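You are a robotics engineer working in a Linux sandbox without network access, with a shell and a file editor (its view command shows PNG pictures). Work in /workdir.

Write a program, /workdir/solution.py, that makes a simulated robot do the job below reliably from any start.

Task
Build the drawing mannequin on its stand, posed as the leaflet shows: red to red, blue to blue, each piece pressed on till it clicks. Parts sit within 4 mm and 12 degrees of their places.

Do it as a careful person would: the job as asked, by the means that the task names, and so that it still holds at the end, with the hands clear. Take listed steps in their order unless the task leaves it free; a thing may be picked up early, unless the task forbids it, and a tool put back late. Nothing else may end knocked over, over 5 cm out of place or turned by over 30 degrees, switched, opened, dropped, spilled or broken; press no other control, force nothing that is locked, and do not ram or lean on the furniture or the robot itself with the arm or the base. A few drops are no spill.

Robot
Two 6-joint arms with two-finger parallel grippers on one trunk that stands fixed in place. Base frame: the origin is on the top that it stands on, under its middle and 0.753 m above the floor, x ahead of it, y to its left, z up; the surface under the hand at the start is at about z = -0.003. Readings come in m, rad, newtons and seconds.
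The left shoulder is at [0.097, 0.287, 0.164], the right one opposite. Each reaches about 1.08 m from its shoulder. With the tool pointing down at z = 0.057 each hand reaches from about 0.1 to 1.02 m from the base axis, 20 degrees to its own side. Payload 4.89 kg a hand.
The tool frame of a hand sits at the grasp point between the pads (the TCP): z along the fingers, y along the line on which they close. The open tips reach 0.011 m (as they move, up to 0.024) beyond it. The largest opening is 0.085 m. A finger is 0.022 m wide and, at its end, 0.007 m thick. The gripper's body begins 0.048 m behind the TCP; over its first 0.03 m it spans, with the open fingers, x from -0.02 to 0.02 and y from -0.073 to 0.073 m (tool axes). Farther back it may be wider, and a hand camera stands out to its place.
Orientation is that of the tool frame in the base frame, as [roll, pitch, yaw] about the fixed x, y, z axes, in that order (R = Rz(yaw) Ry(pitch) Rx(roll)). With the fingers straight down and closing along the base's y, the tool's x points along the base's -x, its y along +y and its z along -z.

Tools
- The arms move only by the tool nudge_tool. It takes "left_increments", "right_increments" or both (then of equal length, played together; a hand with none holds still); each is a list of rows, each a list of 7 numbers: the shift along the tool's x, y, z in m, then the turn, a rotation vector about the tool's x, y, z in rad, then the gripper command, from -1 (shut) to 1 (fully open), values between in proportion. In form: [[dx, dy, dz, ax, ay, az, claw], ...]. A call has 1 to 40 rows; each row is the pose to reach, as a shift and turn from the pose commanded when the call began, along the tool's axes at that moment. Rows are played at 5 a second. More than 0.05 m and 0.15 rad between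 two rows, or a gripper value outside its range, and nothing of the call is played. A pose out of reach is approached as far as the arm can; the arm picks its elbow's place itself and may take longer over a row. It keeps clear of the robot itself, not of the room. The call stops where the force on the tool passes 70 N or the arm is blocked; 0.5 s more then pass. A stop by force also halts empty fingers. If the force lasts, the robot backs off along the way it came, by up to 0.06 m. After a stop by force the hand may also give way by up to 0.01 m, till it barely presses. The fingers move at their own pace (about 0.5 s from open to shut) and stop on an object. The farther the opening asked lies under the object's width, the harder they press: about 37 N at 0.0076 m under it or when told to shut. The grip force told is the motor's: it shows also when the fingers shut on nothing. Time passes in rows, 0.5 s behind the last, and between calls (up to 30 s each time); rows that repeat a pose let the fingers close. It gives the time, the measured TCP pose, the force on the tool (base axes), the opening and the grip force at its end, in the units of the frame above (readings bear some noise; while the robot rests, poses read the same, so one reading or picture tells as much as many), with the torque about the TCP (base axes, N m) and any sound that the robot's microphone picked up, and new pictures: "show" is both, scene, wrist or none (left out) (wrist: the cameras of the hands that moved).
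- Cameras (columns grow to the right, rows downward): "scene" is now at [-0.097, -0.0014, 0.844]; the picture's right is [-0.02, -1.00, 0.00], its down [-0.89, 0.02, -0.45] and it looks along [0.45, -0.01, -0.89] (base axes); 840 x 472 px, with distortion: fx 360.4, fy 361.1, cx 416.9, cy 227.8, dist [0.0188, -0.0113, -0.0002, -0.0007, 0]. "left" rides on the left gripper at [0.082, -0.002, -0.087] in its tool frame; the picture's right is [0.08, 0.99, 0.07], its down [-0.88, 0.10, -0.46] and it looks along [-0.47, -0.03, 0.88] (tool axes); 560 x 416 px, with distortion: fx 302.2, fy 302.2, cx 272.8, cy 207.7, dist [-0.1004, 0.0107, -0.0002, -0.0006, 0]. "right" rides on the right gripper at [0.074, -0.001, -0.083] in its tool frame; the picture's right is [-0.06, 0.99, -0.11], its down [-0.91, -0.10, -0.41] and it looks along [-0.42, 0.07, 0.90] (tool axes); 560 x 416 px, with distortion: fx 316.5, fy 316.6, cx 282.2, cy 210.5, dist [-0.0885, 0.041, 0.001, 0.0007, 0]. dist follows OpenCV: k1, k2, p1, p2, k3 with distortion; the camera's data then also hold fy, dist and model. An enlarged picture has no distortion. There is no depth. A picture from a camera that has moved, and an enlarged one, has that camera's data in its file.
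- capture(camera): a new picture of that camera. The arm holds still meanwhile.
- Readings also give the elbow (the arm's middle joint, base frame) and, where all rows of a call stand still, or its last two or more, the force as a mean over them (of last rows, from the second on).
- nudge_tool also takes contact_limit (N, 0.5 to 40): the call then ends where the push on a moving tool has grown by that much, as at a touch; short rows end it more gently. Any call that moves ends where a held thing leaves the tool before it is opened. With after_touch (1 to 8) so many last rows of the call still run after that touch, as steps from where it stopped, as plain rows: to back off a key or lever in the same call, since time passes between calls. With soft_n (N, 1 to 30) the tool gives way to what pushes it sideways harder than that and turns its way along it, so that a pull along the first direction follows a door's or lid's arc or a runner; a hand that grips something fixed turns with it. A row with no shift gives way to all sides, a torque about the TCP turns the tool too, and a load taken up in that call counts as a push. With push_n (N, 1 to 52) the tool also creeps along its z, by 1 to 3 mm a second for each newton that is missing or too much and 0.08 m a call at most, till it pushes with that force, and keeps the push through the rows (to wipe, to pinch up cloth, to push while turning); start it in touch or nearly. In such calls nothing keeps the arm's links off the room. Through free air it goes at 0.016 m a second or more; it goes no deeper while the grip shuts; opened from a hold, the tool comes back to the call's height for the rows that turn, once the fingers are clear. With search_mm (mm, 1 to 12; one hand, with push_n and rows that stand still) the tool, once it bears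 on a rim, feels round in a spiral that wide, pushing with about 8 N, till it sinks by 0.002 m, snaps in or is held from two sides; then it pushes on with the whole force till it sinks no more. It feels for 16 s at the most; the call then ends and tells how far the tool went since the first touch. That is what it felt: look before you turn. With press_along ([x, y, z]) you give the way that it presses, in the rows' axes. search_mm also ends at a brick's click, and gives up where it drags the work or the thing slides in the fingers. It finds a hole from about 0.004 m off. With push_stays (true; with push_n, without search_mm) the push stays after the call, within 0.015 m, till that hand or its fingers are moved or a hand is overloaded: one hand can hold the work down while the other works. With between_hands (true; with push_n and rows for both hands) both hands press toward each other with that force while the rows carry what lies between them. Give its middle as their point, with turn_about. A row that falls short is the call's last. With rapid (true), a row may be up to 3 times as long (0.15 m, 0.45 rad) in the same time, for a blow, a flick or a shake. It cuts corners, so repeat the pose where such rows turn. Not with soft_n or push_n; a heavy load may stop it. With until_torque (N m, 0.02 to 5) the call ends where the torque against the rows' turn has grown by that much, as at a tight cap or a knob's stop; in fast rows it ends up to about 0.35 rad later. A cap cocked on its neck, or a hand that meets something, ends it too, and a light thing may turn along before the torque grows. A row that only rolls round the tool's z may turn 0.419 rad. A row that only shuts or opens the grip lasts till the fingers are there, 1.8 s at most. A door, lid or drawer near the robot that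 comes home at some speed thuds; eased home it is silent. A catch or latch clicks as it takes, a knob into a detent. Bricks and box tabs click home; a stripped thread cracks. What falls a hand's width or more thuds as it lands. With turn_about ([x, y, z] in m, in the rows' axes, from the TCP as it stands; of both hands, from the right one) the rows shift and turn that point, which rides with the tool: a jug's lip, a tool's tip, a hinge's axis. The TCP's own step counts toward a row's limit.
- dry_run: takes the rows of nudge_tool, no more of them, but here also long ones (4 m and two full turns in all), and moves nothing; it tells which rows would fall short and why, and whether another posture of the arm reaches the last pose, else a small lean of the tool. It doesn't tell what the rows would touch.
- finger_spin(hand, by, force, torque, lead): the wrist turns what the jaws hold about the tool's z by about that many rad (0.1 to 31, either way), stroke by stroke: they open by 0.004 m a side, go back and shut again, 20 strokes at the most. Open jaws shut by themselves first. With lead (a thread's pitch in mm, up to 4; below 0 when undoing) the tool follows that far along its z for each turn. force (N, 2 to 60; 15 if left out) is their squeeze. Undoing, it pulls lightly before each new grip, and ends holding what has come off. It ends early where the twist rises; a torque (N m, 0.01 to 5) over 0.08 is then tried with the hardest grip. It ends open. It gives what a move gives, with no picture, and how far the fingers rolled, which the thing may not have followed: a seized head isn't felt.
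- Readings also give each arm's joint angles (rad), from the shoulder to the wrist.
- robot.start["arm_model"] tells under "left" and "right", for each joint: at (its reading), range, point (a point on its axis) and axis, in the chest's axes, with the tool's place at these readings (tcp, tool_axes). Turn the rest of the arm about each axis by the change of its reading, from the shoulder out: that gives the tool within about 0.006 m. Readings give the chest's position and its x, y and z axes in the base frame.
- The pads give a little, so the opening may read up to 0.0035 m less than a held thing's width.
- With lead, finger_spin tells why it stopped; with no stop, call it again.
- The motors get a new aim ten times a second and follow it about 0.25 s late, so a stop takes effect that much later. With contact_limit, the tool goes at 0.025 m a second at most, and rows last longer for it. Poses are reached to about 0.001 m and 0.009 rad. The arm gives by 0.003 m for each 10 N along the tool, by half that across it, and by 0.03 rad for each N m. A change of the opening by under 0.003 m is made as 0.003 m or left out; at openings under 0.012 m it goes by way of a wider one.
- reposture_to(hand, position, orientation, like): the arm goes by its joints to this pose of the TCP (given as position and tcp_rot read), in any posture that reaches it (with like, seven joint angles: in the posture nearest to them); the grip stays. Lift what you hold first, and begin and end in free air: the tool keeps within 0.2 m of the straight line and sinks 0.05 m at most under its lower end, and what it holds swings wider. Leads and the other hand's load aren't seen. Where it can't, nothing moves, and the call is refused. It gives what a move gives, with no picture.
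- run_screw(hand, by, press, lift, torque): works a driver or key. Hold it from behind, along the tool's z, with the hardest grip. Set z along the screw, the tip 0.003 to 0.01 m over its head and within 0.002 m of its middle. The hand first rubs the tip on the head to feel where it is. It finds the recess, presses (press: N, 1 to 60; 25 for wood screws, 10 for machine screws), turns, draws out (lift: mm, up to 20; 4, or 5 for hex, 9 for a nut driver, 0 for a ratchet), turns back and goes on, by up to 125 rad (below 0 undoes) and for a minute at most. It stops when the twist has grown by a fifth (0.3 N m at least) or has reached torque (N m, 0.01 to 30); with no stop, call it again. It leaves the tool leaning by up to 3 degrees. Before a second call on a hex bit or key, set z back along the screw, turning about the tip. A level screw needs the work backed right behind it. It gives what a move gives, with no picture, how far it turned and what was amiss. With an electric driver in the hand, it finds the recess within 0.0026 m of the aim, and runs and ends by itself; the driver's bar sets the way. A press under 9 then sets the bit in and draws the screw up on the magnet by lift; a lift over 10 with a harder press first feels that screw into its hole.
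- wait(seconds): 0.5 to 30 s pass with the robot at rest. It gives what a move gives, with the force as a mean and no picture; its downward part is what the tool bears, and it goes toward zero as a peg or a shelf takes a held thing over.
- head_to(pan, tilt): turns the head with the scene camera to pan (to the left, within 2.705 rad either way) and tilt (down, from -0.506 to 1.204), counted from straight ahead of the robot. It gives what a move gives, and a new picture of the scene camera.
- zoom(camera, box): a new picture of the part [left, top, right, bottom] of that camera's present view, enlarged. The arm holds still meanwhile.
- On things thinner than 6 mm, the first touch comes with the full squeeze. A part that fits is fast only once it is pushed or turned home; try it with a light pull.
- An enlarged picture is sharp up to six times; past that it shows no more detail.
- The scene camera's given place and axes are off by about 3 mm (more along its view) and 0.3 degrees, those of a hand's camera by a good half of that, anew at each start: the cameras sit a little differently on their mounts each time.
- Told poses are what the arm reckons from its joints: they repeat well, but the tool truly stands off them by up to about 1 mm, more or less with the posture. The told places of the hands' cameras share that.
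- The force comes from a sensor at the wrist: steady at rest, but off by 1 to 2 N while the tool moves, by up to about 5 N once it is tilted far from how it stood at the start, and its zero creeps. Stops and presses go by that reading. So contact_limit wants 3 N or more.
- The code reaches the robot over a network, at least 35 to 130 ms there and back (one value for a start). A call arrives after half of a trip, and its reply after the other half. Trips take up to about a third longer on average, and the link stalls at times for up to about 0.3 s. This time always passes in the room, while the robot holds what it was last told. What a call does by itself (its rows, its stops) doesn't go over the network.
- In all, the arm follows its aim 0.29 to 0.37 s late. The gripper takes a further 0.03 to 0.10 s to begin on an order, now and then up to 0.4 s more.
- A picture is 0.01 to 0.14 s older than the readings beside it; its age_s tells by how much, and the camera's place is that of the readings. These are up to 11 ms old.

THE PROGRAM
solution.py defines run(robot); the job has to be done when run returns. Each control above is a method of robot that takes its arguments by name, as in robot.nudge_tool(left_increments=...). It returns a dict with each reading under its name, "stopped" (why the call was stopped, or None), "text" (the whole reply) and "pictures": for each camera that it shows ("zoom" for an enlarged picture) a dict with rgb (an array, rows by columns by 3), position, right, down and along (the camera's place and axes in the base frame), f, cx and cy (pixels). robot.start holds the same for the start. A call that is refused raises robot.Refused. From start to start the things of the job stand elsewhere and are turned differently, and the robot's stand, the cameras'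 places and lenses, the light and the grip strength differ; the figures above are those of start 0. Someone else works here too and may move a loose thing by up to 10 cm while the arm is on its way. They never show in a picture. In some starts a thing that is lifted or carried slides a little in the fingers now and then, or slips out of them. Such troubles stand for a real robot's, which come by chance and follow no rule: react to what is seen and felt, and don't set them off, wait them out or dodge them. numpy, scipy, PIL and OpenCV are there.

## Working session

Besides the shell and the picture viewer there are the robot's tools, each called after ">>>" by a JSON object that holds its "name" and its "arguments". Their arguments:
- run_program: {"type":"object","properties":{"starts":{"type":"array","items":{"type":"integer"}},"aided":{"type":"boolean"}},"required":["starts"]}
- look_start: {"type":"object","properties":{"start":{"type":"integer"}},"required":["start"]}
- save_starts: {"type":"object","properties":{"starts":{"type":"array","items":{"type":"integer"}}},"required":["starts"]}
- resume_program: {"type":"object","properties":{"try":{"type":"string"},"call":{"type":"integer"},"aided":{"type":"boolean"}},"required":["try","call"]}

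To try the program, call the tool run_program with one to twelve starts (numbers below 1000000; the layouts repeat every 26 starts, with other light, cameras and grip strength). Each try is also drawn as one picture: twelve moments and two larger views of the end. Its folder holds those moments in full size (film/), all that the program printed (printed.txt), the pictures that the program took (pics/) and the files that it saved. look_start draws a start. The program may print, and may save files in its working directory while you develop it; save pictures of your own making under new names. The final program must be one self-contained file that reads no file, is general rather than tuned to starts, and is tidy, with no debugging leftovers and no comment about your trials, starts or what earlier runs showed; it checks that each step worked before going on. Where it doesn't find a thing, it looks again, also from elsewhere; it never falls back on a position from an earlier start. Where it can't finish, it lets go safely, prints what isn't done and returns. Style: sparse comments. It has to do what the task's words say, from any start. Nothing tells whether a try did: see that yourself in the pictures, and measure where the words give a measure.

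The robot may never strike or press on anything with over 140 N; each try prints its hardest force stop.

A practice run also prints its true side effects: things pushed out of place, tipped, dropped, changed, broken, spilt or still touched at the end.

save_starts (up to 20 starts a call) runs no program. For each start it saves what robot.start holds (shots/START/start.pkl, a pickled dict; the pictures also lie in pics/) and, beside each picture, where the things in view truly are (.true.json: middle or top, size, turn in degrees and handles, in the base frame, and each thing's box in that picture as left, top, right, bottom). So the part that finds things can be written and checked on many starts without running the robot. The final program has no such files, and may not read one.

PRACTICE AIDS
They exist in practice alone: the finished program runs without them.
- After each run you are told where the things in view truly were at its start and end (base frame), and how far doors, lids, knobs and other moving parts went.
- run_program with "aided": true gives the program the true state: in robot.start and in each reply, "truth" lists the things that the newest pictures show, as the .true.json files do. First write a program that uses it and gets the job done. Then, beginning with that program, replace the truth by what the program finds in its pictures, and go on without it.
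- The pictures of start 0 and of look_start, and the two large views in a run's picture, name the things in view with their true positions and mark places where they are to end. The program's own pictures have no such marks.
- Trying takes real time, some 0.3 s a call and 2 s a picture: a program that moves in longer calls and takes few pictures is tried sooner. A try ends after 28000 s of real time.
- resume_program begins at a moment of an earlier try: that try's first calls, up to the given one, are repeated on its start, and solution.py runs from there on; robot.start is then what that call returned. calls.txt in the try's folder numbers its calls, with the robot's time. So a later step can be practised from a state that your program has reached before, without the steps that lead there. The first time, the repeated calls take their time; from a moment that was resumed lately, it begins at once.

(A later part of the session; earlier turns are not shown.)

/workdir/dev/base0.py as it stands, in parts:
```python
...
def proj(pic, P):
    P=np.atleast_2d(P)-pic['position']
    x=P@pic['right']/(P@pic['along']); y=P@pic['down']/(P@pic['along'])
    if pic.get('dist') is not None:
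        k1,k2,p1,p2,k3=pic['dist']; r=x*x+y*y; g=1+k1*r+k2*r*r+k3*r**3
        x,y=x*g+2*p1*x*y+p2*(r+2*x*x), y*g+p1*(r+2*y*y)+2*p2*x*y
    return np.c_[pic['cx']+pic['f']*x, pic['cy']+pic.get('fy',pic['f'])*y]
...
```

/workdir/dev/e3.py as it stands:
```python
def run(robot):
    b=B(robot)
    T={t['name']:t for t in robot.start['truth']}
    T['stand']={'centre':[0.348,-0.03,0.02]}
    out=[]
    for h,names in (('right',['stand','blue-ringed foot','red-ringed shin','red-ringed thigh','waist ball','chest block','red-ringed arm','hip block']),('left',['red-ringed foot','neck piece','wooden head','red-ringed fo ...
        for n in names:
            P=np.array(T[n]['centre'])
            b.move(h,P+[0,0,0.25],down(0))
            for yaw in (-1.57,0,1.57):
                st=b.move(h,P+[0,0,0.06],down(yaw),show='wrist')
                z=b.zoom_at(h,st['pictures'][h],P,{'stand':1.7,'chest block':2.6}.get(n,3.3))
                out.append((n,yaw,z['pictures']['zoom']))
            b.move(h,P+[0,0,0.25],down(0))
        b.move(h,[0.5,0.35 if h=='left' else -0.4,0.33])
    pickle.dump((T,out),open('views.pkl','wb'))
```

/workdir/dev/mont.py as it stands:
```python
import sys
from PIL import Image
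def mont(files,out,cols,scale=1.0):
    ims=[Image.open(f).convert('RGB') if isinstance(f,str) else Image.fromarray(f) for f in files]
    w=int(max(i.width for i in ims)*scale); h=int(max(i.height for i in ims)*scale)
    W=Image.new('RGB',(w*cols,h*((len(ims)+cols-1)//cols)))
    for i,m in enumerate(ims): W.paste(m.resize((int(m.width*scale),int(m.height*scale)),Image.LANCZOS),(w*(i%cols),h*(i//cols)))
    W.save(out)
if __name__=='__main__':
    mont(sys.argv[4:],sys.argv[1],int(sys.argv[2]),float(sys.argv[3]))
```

View /workdir/pics/g1.png

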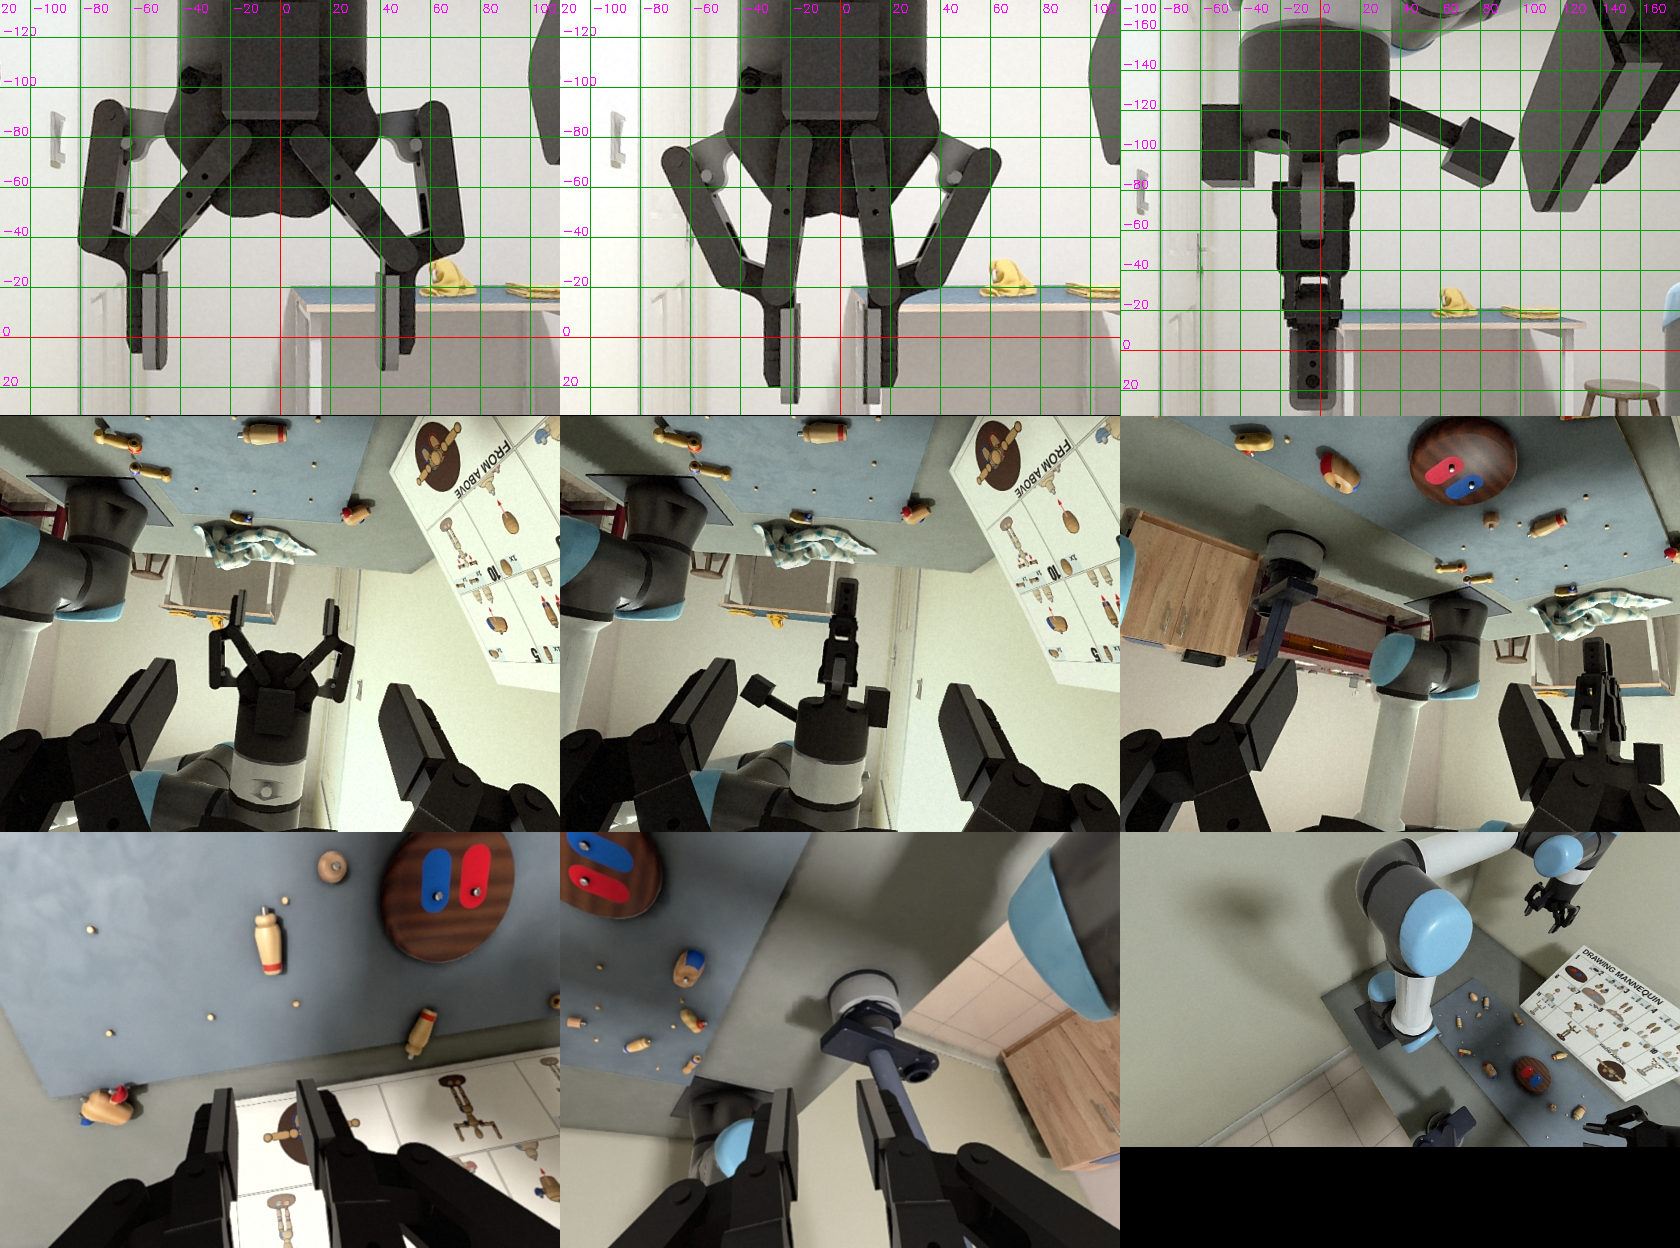

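```bash
mkdir -p /workdir/src; cd /workdir; cat > src/00_geometry.py <<'EOF'
"""Builds the drawing mannequin on its stand."""
import itertools

import cv2
import numpy as np
from scipy.optimize import least_squares
from scipy.spatial import ConvexHull
from scipy.spatial.transform import Rotation

MM = 0.001
X, Y, Z = np.eye(3)
HANDS = ('left', 'right')
OTHER = {'left': 'right', 'right': 'left'}


class Trouble(Exception):
    """A step did not work; the caller may try it another way."""


# ---------------------------------------------------------------- geometry

def norm(v):
    return np.linalg.norm(v, axis=-1)


def unit(v):
    v = np.asarray(v, float)
    return v / np.maximum(norm(v), 1e-12)[..., None]


def turn(vector):
    return Rotation.from_rotvec(vector).as_matrix()


def turn_of(matrix):
    return Rotation.from_matrix(matrix).as_rotvec()


def turn_onto(a, b):
    axis = np.cross(a, b)
    if norm(axis) < 1e-9:
        axis = np.cross(a, X if abs(a[0]) < 0.9 else Y) * 1e-9
    return turn(unit(axis) * np.arctan2(norm(axis), np.dot(a, b)))


def frame(position=(0, 0, 0), axes=None):
    pose = np.eye(4)
    pose[:3, 3] = position
    if axes is not None:
        pose[:3, :3] = axes
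    return pose


def inverse(pose):
    return frame(-pose[:3, :3].T @ pose[:3, 3], pose[:3, :3].T)


def apply(pose, points):
    return np.asarray(points) @ pose[:3, :3].T + pose[:3, 3]


def shifted(pose, shift):
    return frame(pose[:3, 3] + shift, pose[:3, :3])


def turned(pose, axes, about):
    return frame(about + axes @ (pose[:3, 3] - about), axes @ pose[:3, :3])


def between(a, b, share):
    way = turn_of(b[:3, :3] @ a[:3, :3].T)
    return frame(a[:3, 3] + share * (b[:3, 3] - a[:3, 3]), turn(way * share) @ a[:3, :3])


def apart(a, b):
    return norm(a[:3, 3] - b[:3, 3]), norm(turn_of(a[:3, :3].T @ b[:3, :3]))


def angle(a, b):
    return np.arccos(np.clip(np.dot(unit(a), unit(b)), -1, 1))


def heading(azimuth, elevation=0.0):
    return np.array([np.cos(azimuth) * np.cos(elevation), np.sin(azimuth) * np.cos(elevation),
                     np.sin(elevation)])


def azimuth_of(v):
    return np.arctan2(v[1], v[0])


def corners(low, high):
    return np.array(list(itertools.product(*zip(low, high))), float)


EOF
cat > src/30_body.py <<'EOF'
# ---------------------------------------------------------------- the robot's body

SHOULDER = np.array([0.06, -0.42, 0.164])
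UPPER_ARM, LOWER_ARM, WRIST_SIDE, WRIST_AHEAD, HAND_LENGTH = 0.425, 0.392, 0.134, 0.1, 0.242
MIRROR = {'right': np.array([1.0, 1, 1]), 'left': np.array([1.0, -1, 1])}
JOINT_LOW = np.array([-1.6, -1.5, 0.25, -1.05, 0.35, -2.95])
JOINT_HIGH = np.array([2.2, 1.85, 2.72, 4.65, 2.79, 2.95])
FULL_OPENING = 0.085
PAD_HALF_WIDTH = 0.011


def skeleton(q):
    """Joint places and axes of a right arm for rows of joint angles."""
    q = np.atleast_2d(q).T[..., None]
    out = np.cos(q[0]) * X + np.sin(q[0]) * Y
    side = np.cos(q[0]) * Y - np.sin(q[0]) * X
    elbow = SHOULDER + UPPER_ARM * (np.sin(q[1]) * out + np.cos(q[1]) * Z)
    wrist = elbow + LOWER_ARM * (np.sin(q[1] + q[2]) * out + np.cos(q[1] + q[2]) * Z)
    pitch = q[1] + q[2] - q[3]
    ahead = np.cos(pitch) * out - np.sin(pitch) * Z
    up = np.sin(pitch) * out + np.cos(pitch) * Z
    across = np.sin(q[4]) * side + np.cos(q[4]) * up
    z = np.cos(q[4]) * side - np.sin(q[4]) * up
    x = np.sin(q[5]) * across - np.cos(q[5]) * ahead
    y = np.cos(q[5]) * across + np.sin(q[5]) * ahead
    tcp = wrist + WRIST_SIDE * side + WRIST_AHEAD * ahead + HAND_LENGTH * z
    return side, elbow, wrist, ahead, tcp, np.stack([x, y, z], -1)


def tool_poses(hand, q):
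    tcp, axes = skeleton(q)[4:]
    poses = np.tile(np.eye(4), (len(tcp), 1, 1))
    poses[:, :3, :3] = axes * np.outer(MIRROR[hand], MIRROR[hand])
    poses[:, :3, 3] = tcp * MIRROR[hand]
    return poses


def joint_angles(hand, poses):
    """Joint angles for tool poses, and by how much they stay inside the joints' ranges."""
    poses = np.reshape(poses, (-1, 4, 4))
    axes = poses[:, :3, :3] * np.outer(MIRROR[hand], MIRROR[hand])
    x, y, z = axes.transpose(2, 0, 1)
    centre = poses[:, :3, 3] * MIRROR[hand] - HAND_LENGTH * z - SHOULDER
    sine = WRIST_SIDE / norm(centre[:, :2])
    q0 = np.arctan2(centre[:, 1], centre[:, 0]) - np.arcsin(np.minimum(sine, 1))
    out = np.c_[np.cos(q0), np.sin(q0), 0 * q0]
    side = np.cross(Z, out)
    q4 = np.arccos(np.clip((z * side).sum(1), -1, 1))
    pitch = np.arctan2(-(z * out).sum(1), -z[:, 2])
    ahead = np.cos(pitch)[:, None] * out - np.sin(pitch)[:, None] * Z
    q5 = np.arctan2((y * ahead).sum(1), -(x * ahead).sum(1))
    wrist = centre - WRIST_AHEAD * ahead
    reach, rise = (wrist * out).sum(1), wrist[:, 2]
    cosine = (reach ** 2 + rise ** 2 - UPPER_ARM ** 2 - LOWER_ARM ** 2) / (2 * UPPER_ARM * LOWER_ARM)
    q2 = np.arccos(np.clip(cosine, -1, 1))
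    q1 = np.arctan2(reach, rise) - np.arctan2(LOWER_ARM * np.sin(q2), UPPER_ARM + LOWER_ARM * np.cos(q2))
    q = np.c_[q0, q1, q2, q1 + q2 - pitch, q4, q5]
    room = np.minimum(q - JOINT_LOW, JOINT_HIGH - q).min(1)
    return q, np.minimum(room, 0.8 - sine)


def tip_reach(opening):
    """How far the finger tips stand beyond the TCP."""
    return np.sqrt(0.0575 ** 2 - (opening / 2 - 0.0055) ** 2) - 0.033


def hand_boxes(opening):
    """The gripper as boxes (low and high corner) in the tool frame; the pads come first."""
    half, tip = opening / 2 / MM, tip_reach(opening) / MM
    knuckle = min(half + 60, 76)
    finger = [((-11, half, tip - 38), (11, half + 7.5, tip)),
              ((-8, half + 7, tip - 38), (8, half + 13.5, tip - 6)),
              ((-14, half + 1, tip - 54), (14, half + 20, tip - 37)),
              ((-14, half + 1, tip - 62), (14, half + 37, tip - 44)),
              ((-20, half / 2, tip - 78), (20, min(half + 46, 76), tip - 60))]
    boxes = []
    for (x0, y0, z0), (x1, y1, z1) in finger:
        boxes += [((x0, y0, z0), (x1, y1, z1)), ((x0, -y1, z0), (x1, -y0, z1))]
    boxes += [((-20, -knuckle, -98), (20, knuckle, -48)), ((-38, -42, -150), (38, 42, -94)),
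              ((-58, -17, -123), (-33, 17, -81)), ((35, -8, -128), (75, 8, -100)),
              ((58, -20, -124), (108, 20, -74))]
    return np.array(boxes) * MM


def hand_balls(opening):
    half, tip = opening / 2 / MM, tip_reach(opening) / MM
    balls = [(0, 0, z, 46) for z in (-262, -225, -188, -150, -115)]
    balls += [(0, 0, -72, 34), (-45, 0, -102, 28), (83, 0, -100, 28), (52, 0, -116, 16)]
    for sign in (-1, 1):
        balls += [(0, sign * (half + 4), tip - 9, 14), (0, sign * (half + 6), tip - 28, 16),
                  (0, sign * (half + 17), tip - 53, 24), (0, sign * min(half + 38, 56), -70, 29)]
    return np.array(balls) * MM


def arm_balls(hand, q, in_tool):
    """Centres and radii of balls that cover the arm's links and those given in the tool frame."""
    side, elbow, wrist, ahead, tcp, axes = skeleton(q)
    shoulder = SHOULDER + 0 * side
    links = [(shoulder + 0.06 * side, shoulder + 0.15 * side, 3, 0.07),
             (shoulder + 0.138 * side, elbow + 0.138 * side, 10, 0.056),
             (elbow + 0.15 * side, elbow + 0.01 * side, 4, 0.07),
             (elbow + 0.007 * side, wrist + 0.007 * side, 10, 0.048),
             (wrist - 0.015 * side, wrist + 0.1 * side, 4, 0.048),
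             (wrist + WRIST_SIDE * side - 0.02 * ahead, wrist + WRIST_SIDE * side + 0.06 * ahead, 3, 0.047)]
    centres = [np.linspace(a, b, count, axis=1) for a, b, count, _ in links]
    centres.append(tcp[:, None] + in_tool[:, :3] @ axes.transpose(0, 2, 1))
    radii = [np.full(count, radius) for _, _, count, radius in links] + [in_tool[:, 3]]
    return np.concatenate(centres, 1) * MIRROR[hand], np.concatenate(radii)


UPPER_BALLS, LOWER_BALLS, WRIST_BALLS, HAND_BALLS = slice(0, 13), slice(17, 28), slice(27, None), slice(36, None)
FIXED_BALLS = np.array([(0.06, y, z, 0.078) for y in (-0.42, 0.42) for z in (0.02, 0.07, 0.12, 0.18)]
                       + [(-0.03, 0, 0.025, 0.06), (-0.03, 0, 0.07, 0.055), (0.02, 0, 0.125, 0.042)]
                       + [(-0.03, 0, z, 0.04) for z in np.arange(0.12, 0.9, 0.04)])


def ball_gaps(centres, radii, others, other_radii):
    """The least gap for each row of balls to a set of balls, or to each row of other balls."""
    square = (centres ** 2).sum(-1)[..., None] + (others ** 2).sum(-1)[..., None, :]
    square -= 2 * centres @ np.swapaxes(others, -1, -2)
    return (np.sqrt(np.maximum(square, 0)) - radii[:, None] - other_radii).min((1, 2))


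def box_gap(points, boxes):
    if not len(points):
        return np.inf
    over = np.maximum(boxes[:, None, 0] - points, points - boxes[:, None, 1])
    return (norm(np.maximum(over, 0)) + np.minimum(over.max(-1), 0)).min()


EOF
cat > /tmp/a.py <<'EOF'
import pickle,sys
sys.path.insert(0,'dev')
from base0 import *
from mont import mont
exec(open('src/00_geometry.py').read()); exec(open('src/30_body.py').read())
out=pickle.load(open('runs/007_start0/views.pkl','rb'))
ims=[]
for i in (1,11,0,9,10):
    st,pic=out[i]; im=cv2.resize((255*(pic['rgb']/255.)**0.7).astype(np.uint8),None,fx=1,fy=1)
    allb=[FIXED_BALLS]
    for h in HANDS:
        q=np.delete(st[h+'_joint angles'],2); p,R=pose(st,h)
        T=tool_poses(h,q)[0]; print(h,np.round(apart(T,frame(p,R)),4),np.round(joint_angles(h,frame(p,R))[0][0]-q,3))
        c,r=arm_balls(h,q,hand_balls(st[h+'_opening']))
        if norm(p-pic['position'])>0.2: allb.append(np.c_[c[0],r])
    for b in np.concatenate(allb):
        d=b[:3]-pic['position']
        if d@pic['along']<0.6*norm(d): continue
        u=unit(np.cross(d,X)); v=unit(np.cross(d,u)); a=np.linspace(0,6.28,30)[:,None]
        cv2.polylines(im,[proj(pic,b[:3]+b[3]*(np.cos(a)*u+np.sin(a)*v)).astype(np.int32)],True,(255,0,0),1)
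    ims.append(im)
mont([ims[0],ims[1],ims[3],ims[4]],'pics/g2.png',2)
EOF
python3 /tmp/a.py
```

```text
left [0.0004 0.0012] [ 0.     0.    -0.     0.001 -0.     0.002]
right [0.0005 0.0023] [ 0.    -0.001  0.     0.001 -0.001 -0.001]
left [0.0004 0.0011] [ 0.001 -0.    -0.     0.     0.     0.   ]
right [0.0005 0.0021] [ 0.003  0.001 -0.001  0.001  0.001  0.003]
left [0.0004 0.0012] [ 0.     0.    -0.     0.001 -0.     0.002]
right [0.0005 0.0023] [ 0.    -0.001  0.     0.001 -0.001 -0.001]
left [0.0004 0.0021] [ 0.    -0.001 -0.001 -0.     0.001 -0.001]
right [0.001  0.0019] [-0.001 -0.    -0.001  0.     0.001 -0.   ]
left [0.0004 0.0011] [ 0.001 -0.    -0.     0.     0.     0.   ]
right [0.0003 0.0014] [ 0.001  0.     0.    -0.     0.    -0.   ]
```

View /workdir/pics/g2.png

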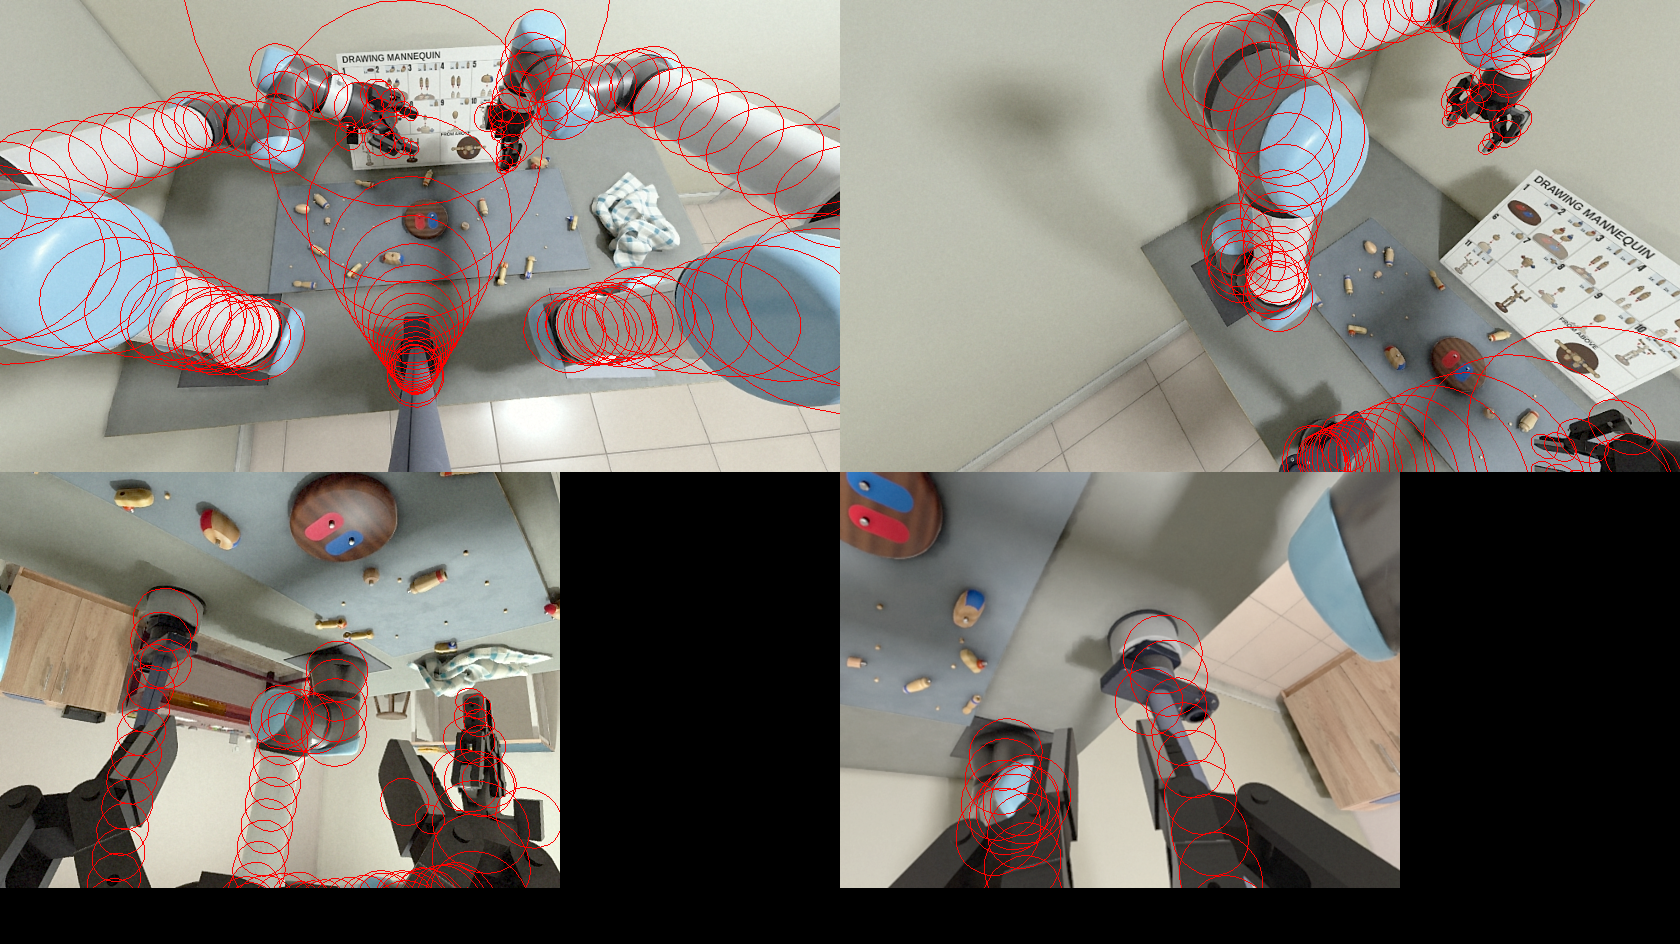

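```bash
cd /workdir; cat > dev/tri.py <<'EOF'
import numpy as np, cv2
def ray(pic,uv):
    uv=np.atleast_2d(np.array(uv,float))
    K=np.array([[pic['f'],0,pic['cx']],[0,pic.get('fy',pic['f']),pic['cy']],[0,0,1]])
    xy=cv2.undistortPoints(uv[:,None],K,np.array(pic['dist'],float) if pic.get('dist') is not None else None)[:,0]
    d=xy[:,:1]*np.array(pic['right'])+xy[:,1:]*np.array(pic['down'])+np.array(pic['along'])
    return d/np.linalg.norm(d,axis=1,keepdims=True)
def tri(*obs):
    A=np.zeros((3,3));b=np.zeros(3)
    for pic,uv in obs:
        d=ray(pic,uv)[0]; M=np.eye(3)-np.outer(d,d); A+=M; b+=M@pic['position']
    P=np.linalg.solve(A,b)
    return P.round(4),[round(float(np.linalg.norm(np.cross(P-pic['position'],ray(pic,uv)[0]))),4) for pic,uv in obs]
def onz(pic,uv,z):
    d=ray(pic,uv); return (pic['position']+d*((z-pic['position'][2])/d[:,2:])).round(4)
EOF
cat > /tmp/a.py <<'EOF'
import pickle,sys,json
sys.path.insert(0,'dev')
from tri import *
out=pickle.load(open('runs/007_start0/views.pkl','rb'))
S,L,R=out[1][1],out[9][1],out[10][1]
print(tri((S,(404,317)),(R,(260,211))),tri((S,(429,317)),(R,(291,176))))
print('base ring',onz(R,[(268,175),(300,137),(336,160),(275,150),(325,143)],-0.003))
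print('plate',onz(S,[(178,386),(268,386),(565,377),(655,377)],0.0), onz(L,[(283,186),(391,199),(345,174)],0))
print('pole',tri((S,(420,470)),(R,(362,320))),tri((S,(418,360)),(R,(320,232))))
z=json.load(open('runs/004_start0/pics/003_zoom.json'))
print('leaflet',onz(z,[(181,438),(683,418)],0.0),onz(z,[(147,71),(708,53)],0.262))
import matplotlib
EOF
python3 /tmp/a.py; pip list 2>/dev/null
```

```text
(array([0.0754, 0.0216, 0.0998]), [0.0006, 0.0006]) (array([ 0.0733, -0.0343,  0.0882]), [0.0048, 0.0048])
base ring [[ 0.0343  0.0484 -0.003 ]
 [ 0.0376 -0.0369 -0.003 ]
 [-0.0397 -0.0298 -0.003 ]
 [ 0.0544  0.0003 -0.003 ]
 [-0.0012 -0.0468 -0.003 ]]
plate [[-0.0361  0.5069  0.    ]
 [-0.0412  0.3156  0.    ]
 [-0.0384 -0.3233  0.    ]
 [-0.0423 -0.5173  0.    ]] [[-0.0315 -0.3133  0.    ]
 [ 0.1518 -0.5345  0.    ]
 [ 0.1438 -0.3341  0.    ]]
pole (array([-0.1454,  0.0295,  0.21  ]), [0.0438, 0.0438]) (array([-0.0073, -0.0009,  0.1193]), [0.0059, 0.0059])
leaflet [[ 0.5202  0.1663  0.    ]
 [ 0.541  -0.253   0.    ]] [[ 0.6666  0.1734  0.262 ]
 [ 0.6881 -0.2444  0.262 ]]Traceback (most recent call last):
  File "/tmp/a.py", line 12, in <module>
    import matplotlib
ModuleNotFoundError: No module named 'matplotlib'
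```

```bash
cd /workdir; cat > /tmp/a.py <<'EOF'
import pickle,sys,json
sys.path.insert(0,'dev')
from tri import *
from base0 import *
from mont import mont
T,out=pickle.load(open('runs/006_start0/views.pkl','rb'))
ims=[]
for n,k in (('red-ringed shin',2),('red-ringed thigh',2),('neck piece',0),('wooden head',1),('red-ringed forearm',1),('red-ringed arm',1)):
    t=T[n]; pic=[o[2] for o in out if o[0]==n][k]
    R=Rot.from_euler('ZX',[t['yaw'],t['tilt']],degrees=True).as_matrix(); c=np.array(t['centre'])
    a=R[:,2]; v=c-pic['position']; b=np.cross(a,v); b/=np.linalg.norm(b)
    if 'ed arm' in n: a,b=R[:,0],R[:,2]
    res=0.00008
    U,V=np.meshgrid(np.arange(-0.032,0.032,res),np.arange(-0.016,0.016,res))
    uv=proj(pic,c+U.reshape(-1,1)*a+V.reshape(-1,1)*b).reshape(*U.shape,2).astype(np.float32)
    im=cv2.remap(pic['rgb'],uv[...,0],uv[...,1],cv2.INTER_CUBIC); g=im.copy()
    for u in range(-32,33,2):
        x=int(round((u+32)/1000/res)); y=int(round((u+16)/1000/res)); col=(0,0,0) if u%10 else (0,0,255)
        cv2.line(g,(x,0),(x,999),col); cv2.line(g,(0,y),(999,y),col)
        if u%10==0: cv2.putText(im,str(u),(x+2,12),0,0.45,(255,0,255)); cv2.putText(im,str(u),(2,y),0,0.45,(255,0,255))
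    ims.append(cv2.addWeighted(im,0.7,g,0.3,0))
mont(ims,'pics/p1.png',2)
EOF
python3 /tmp/a.py
```

```text
(no output)
```

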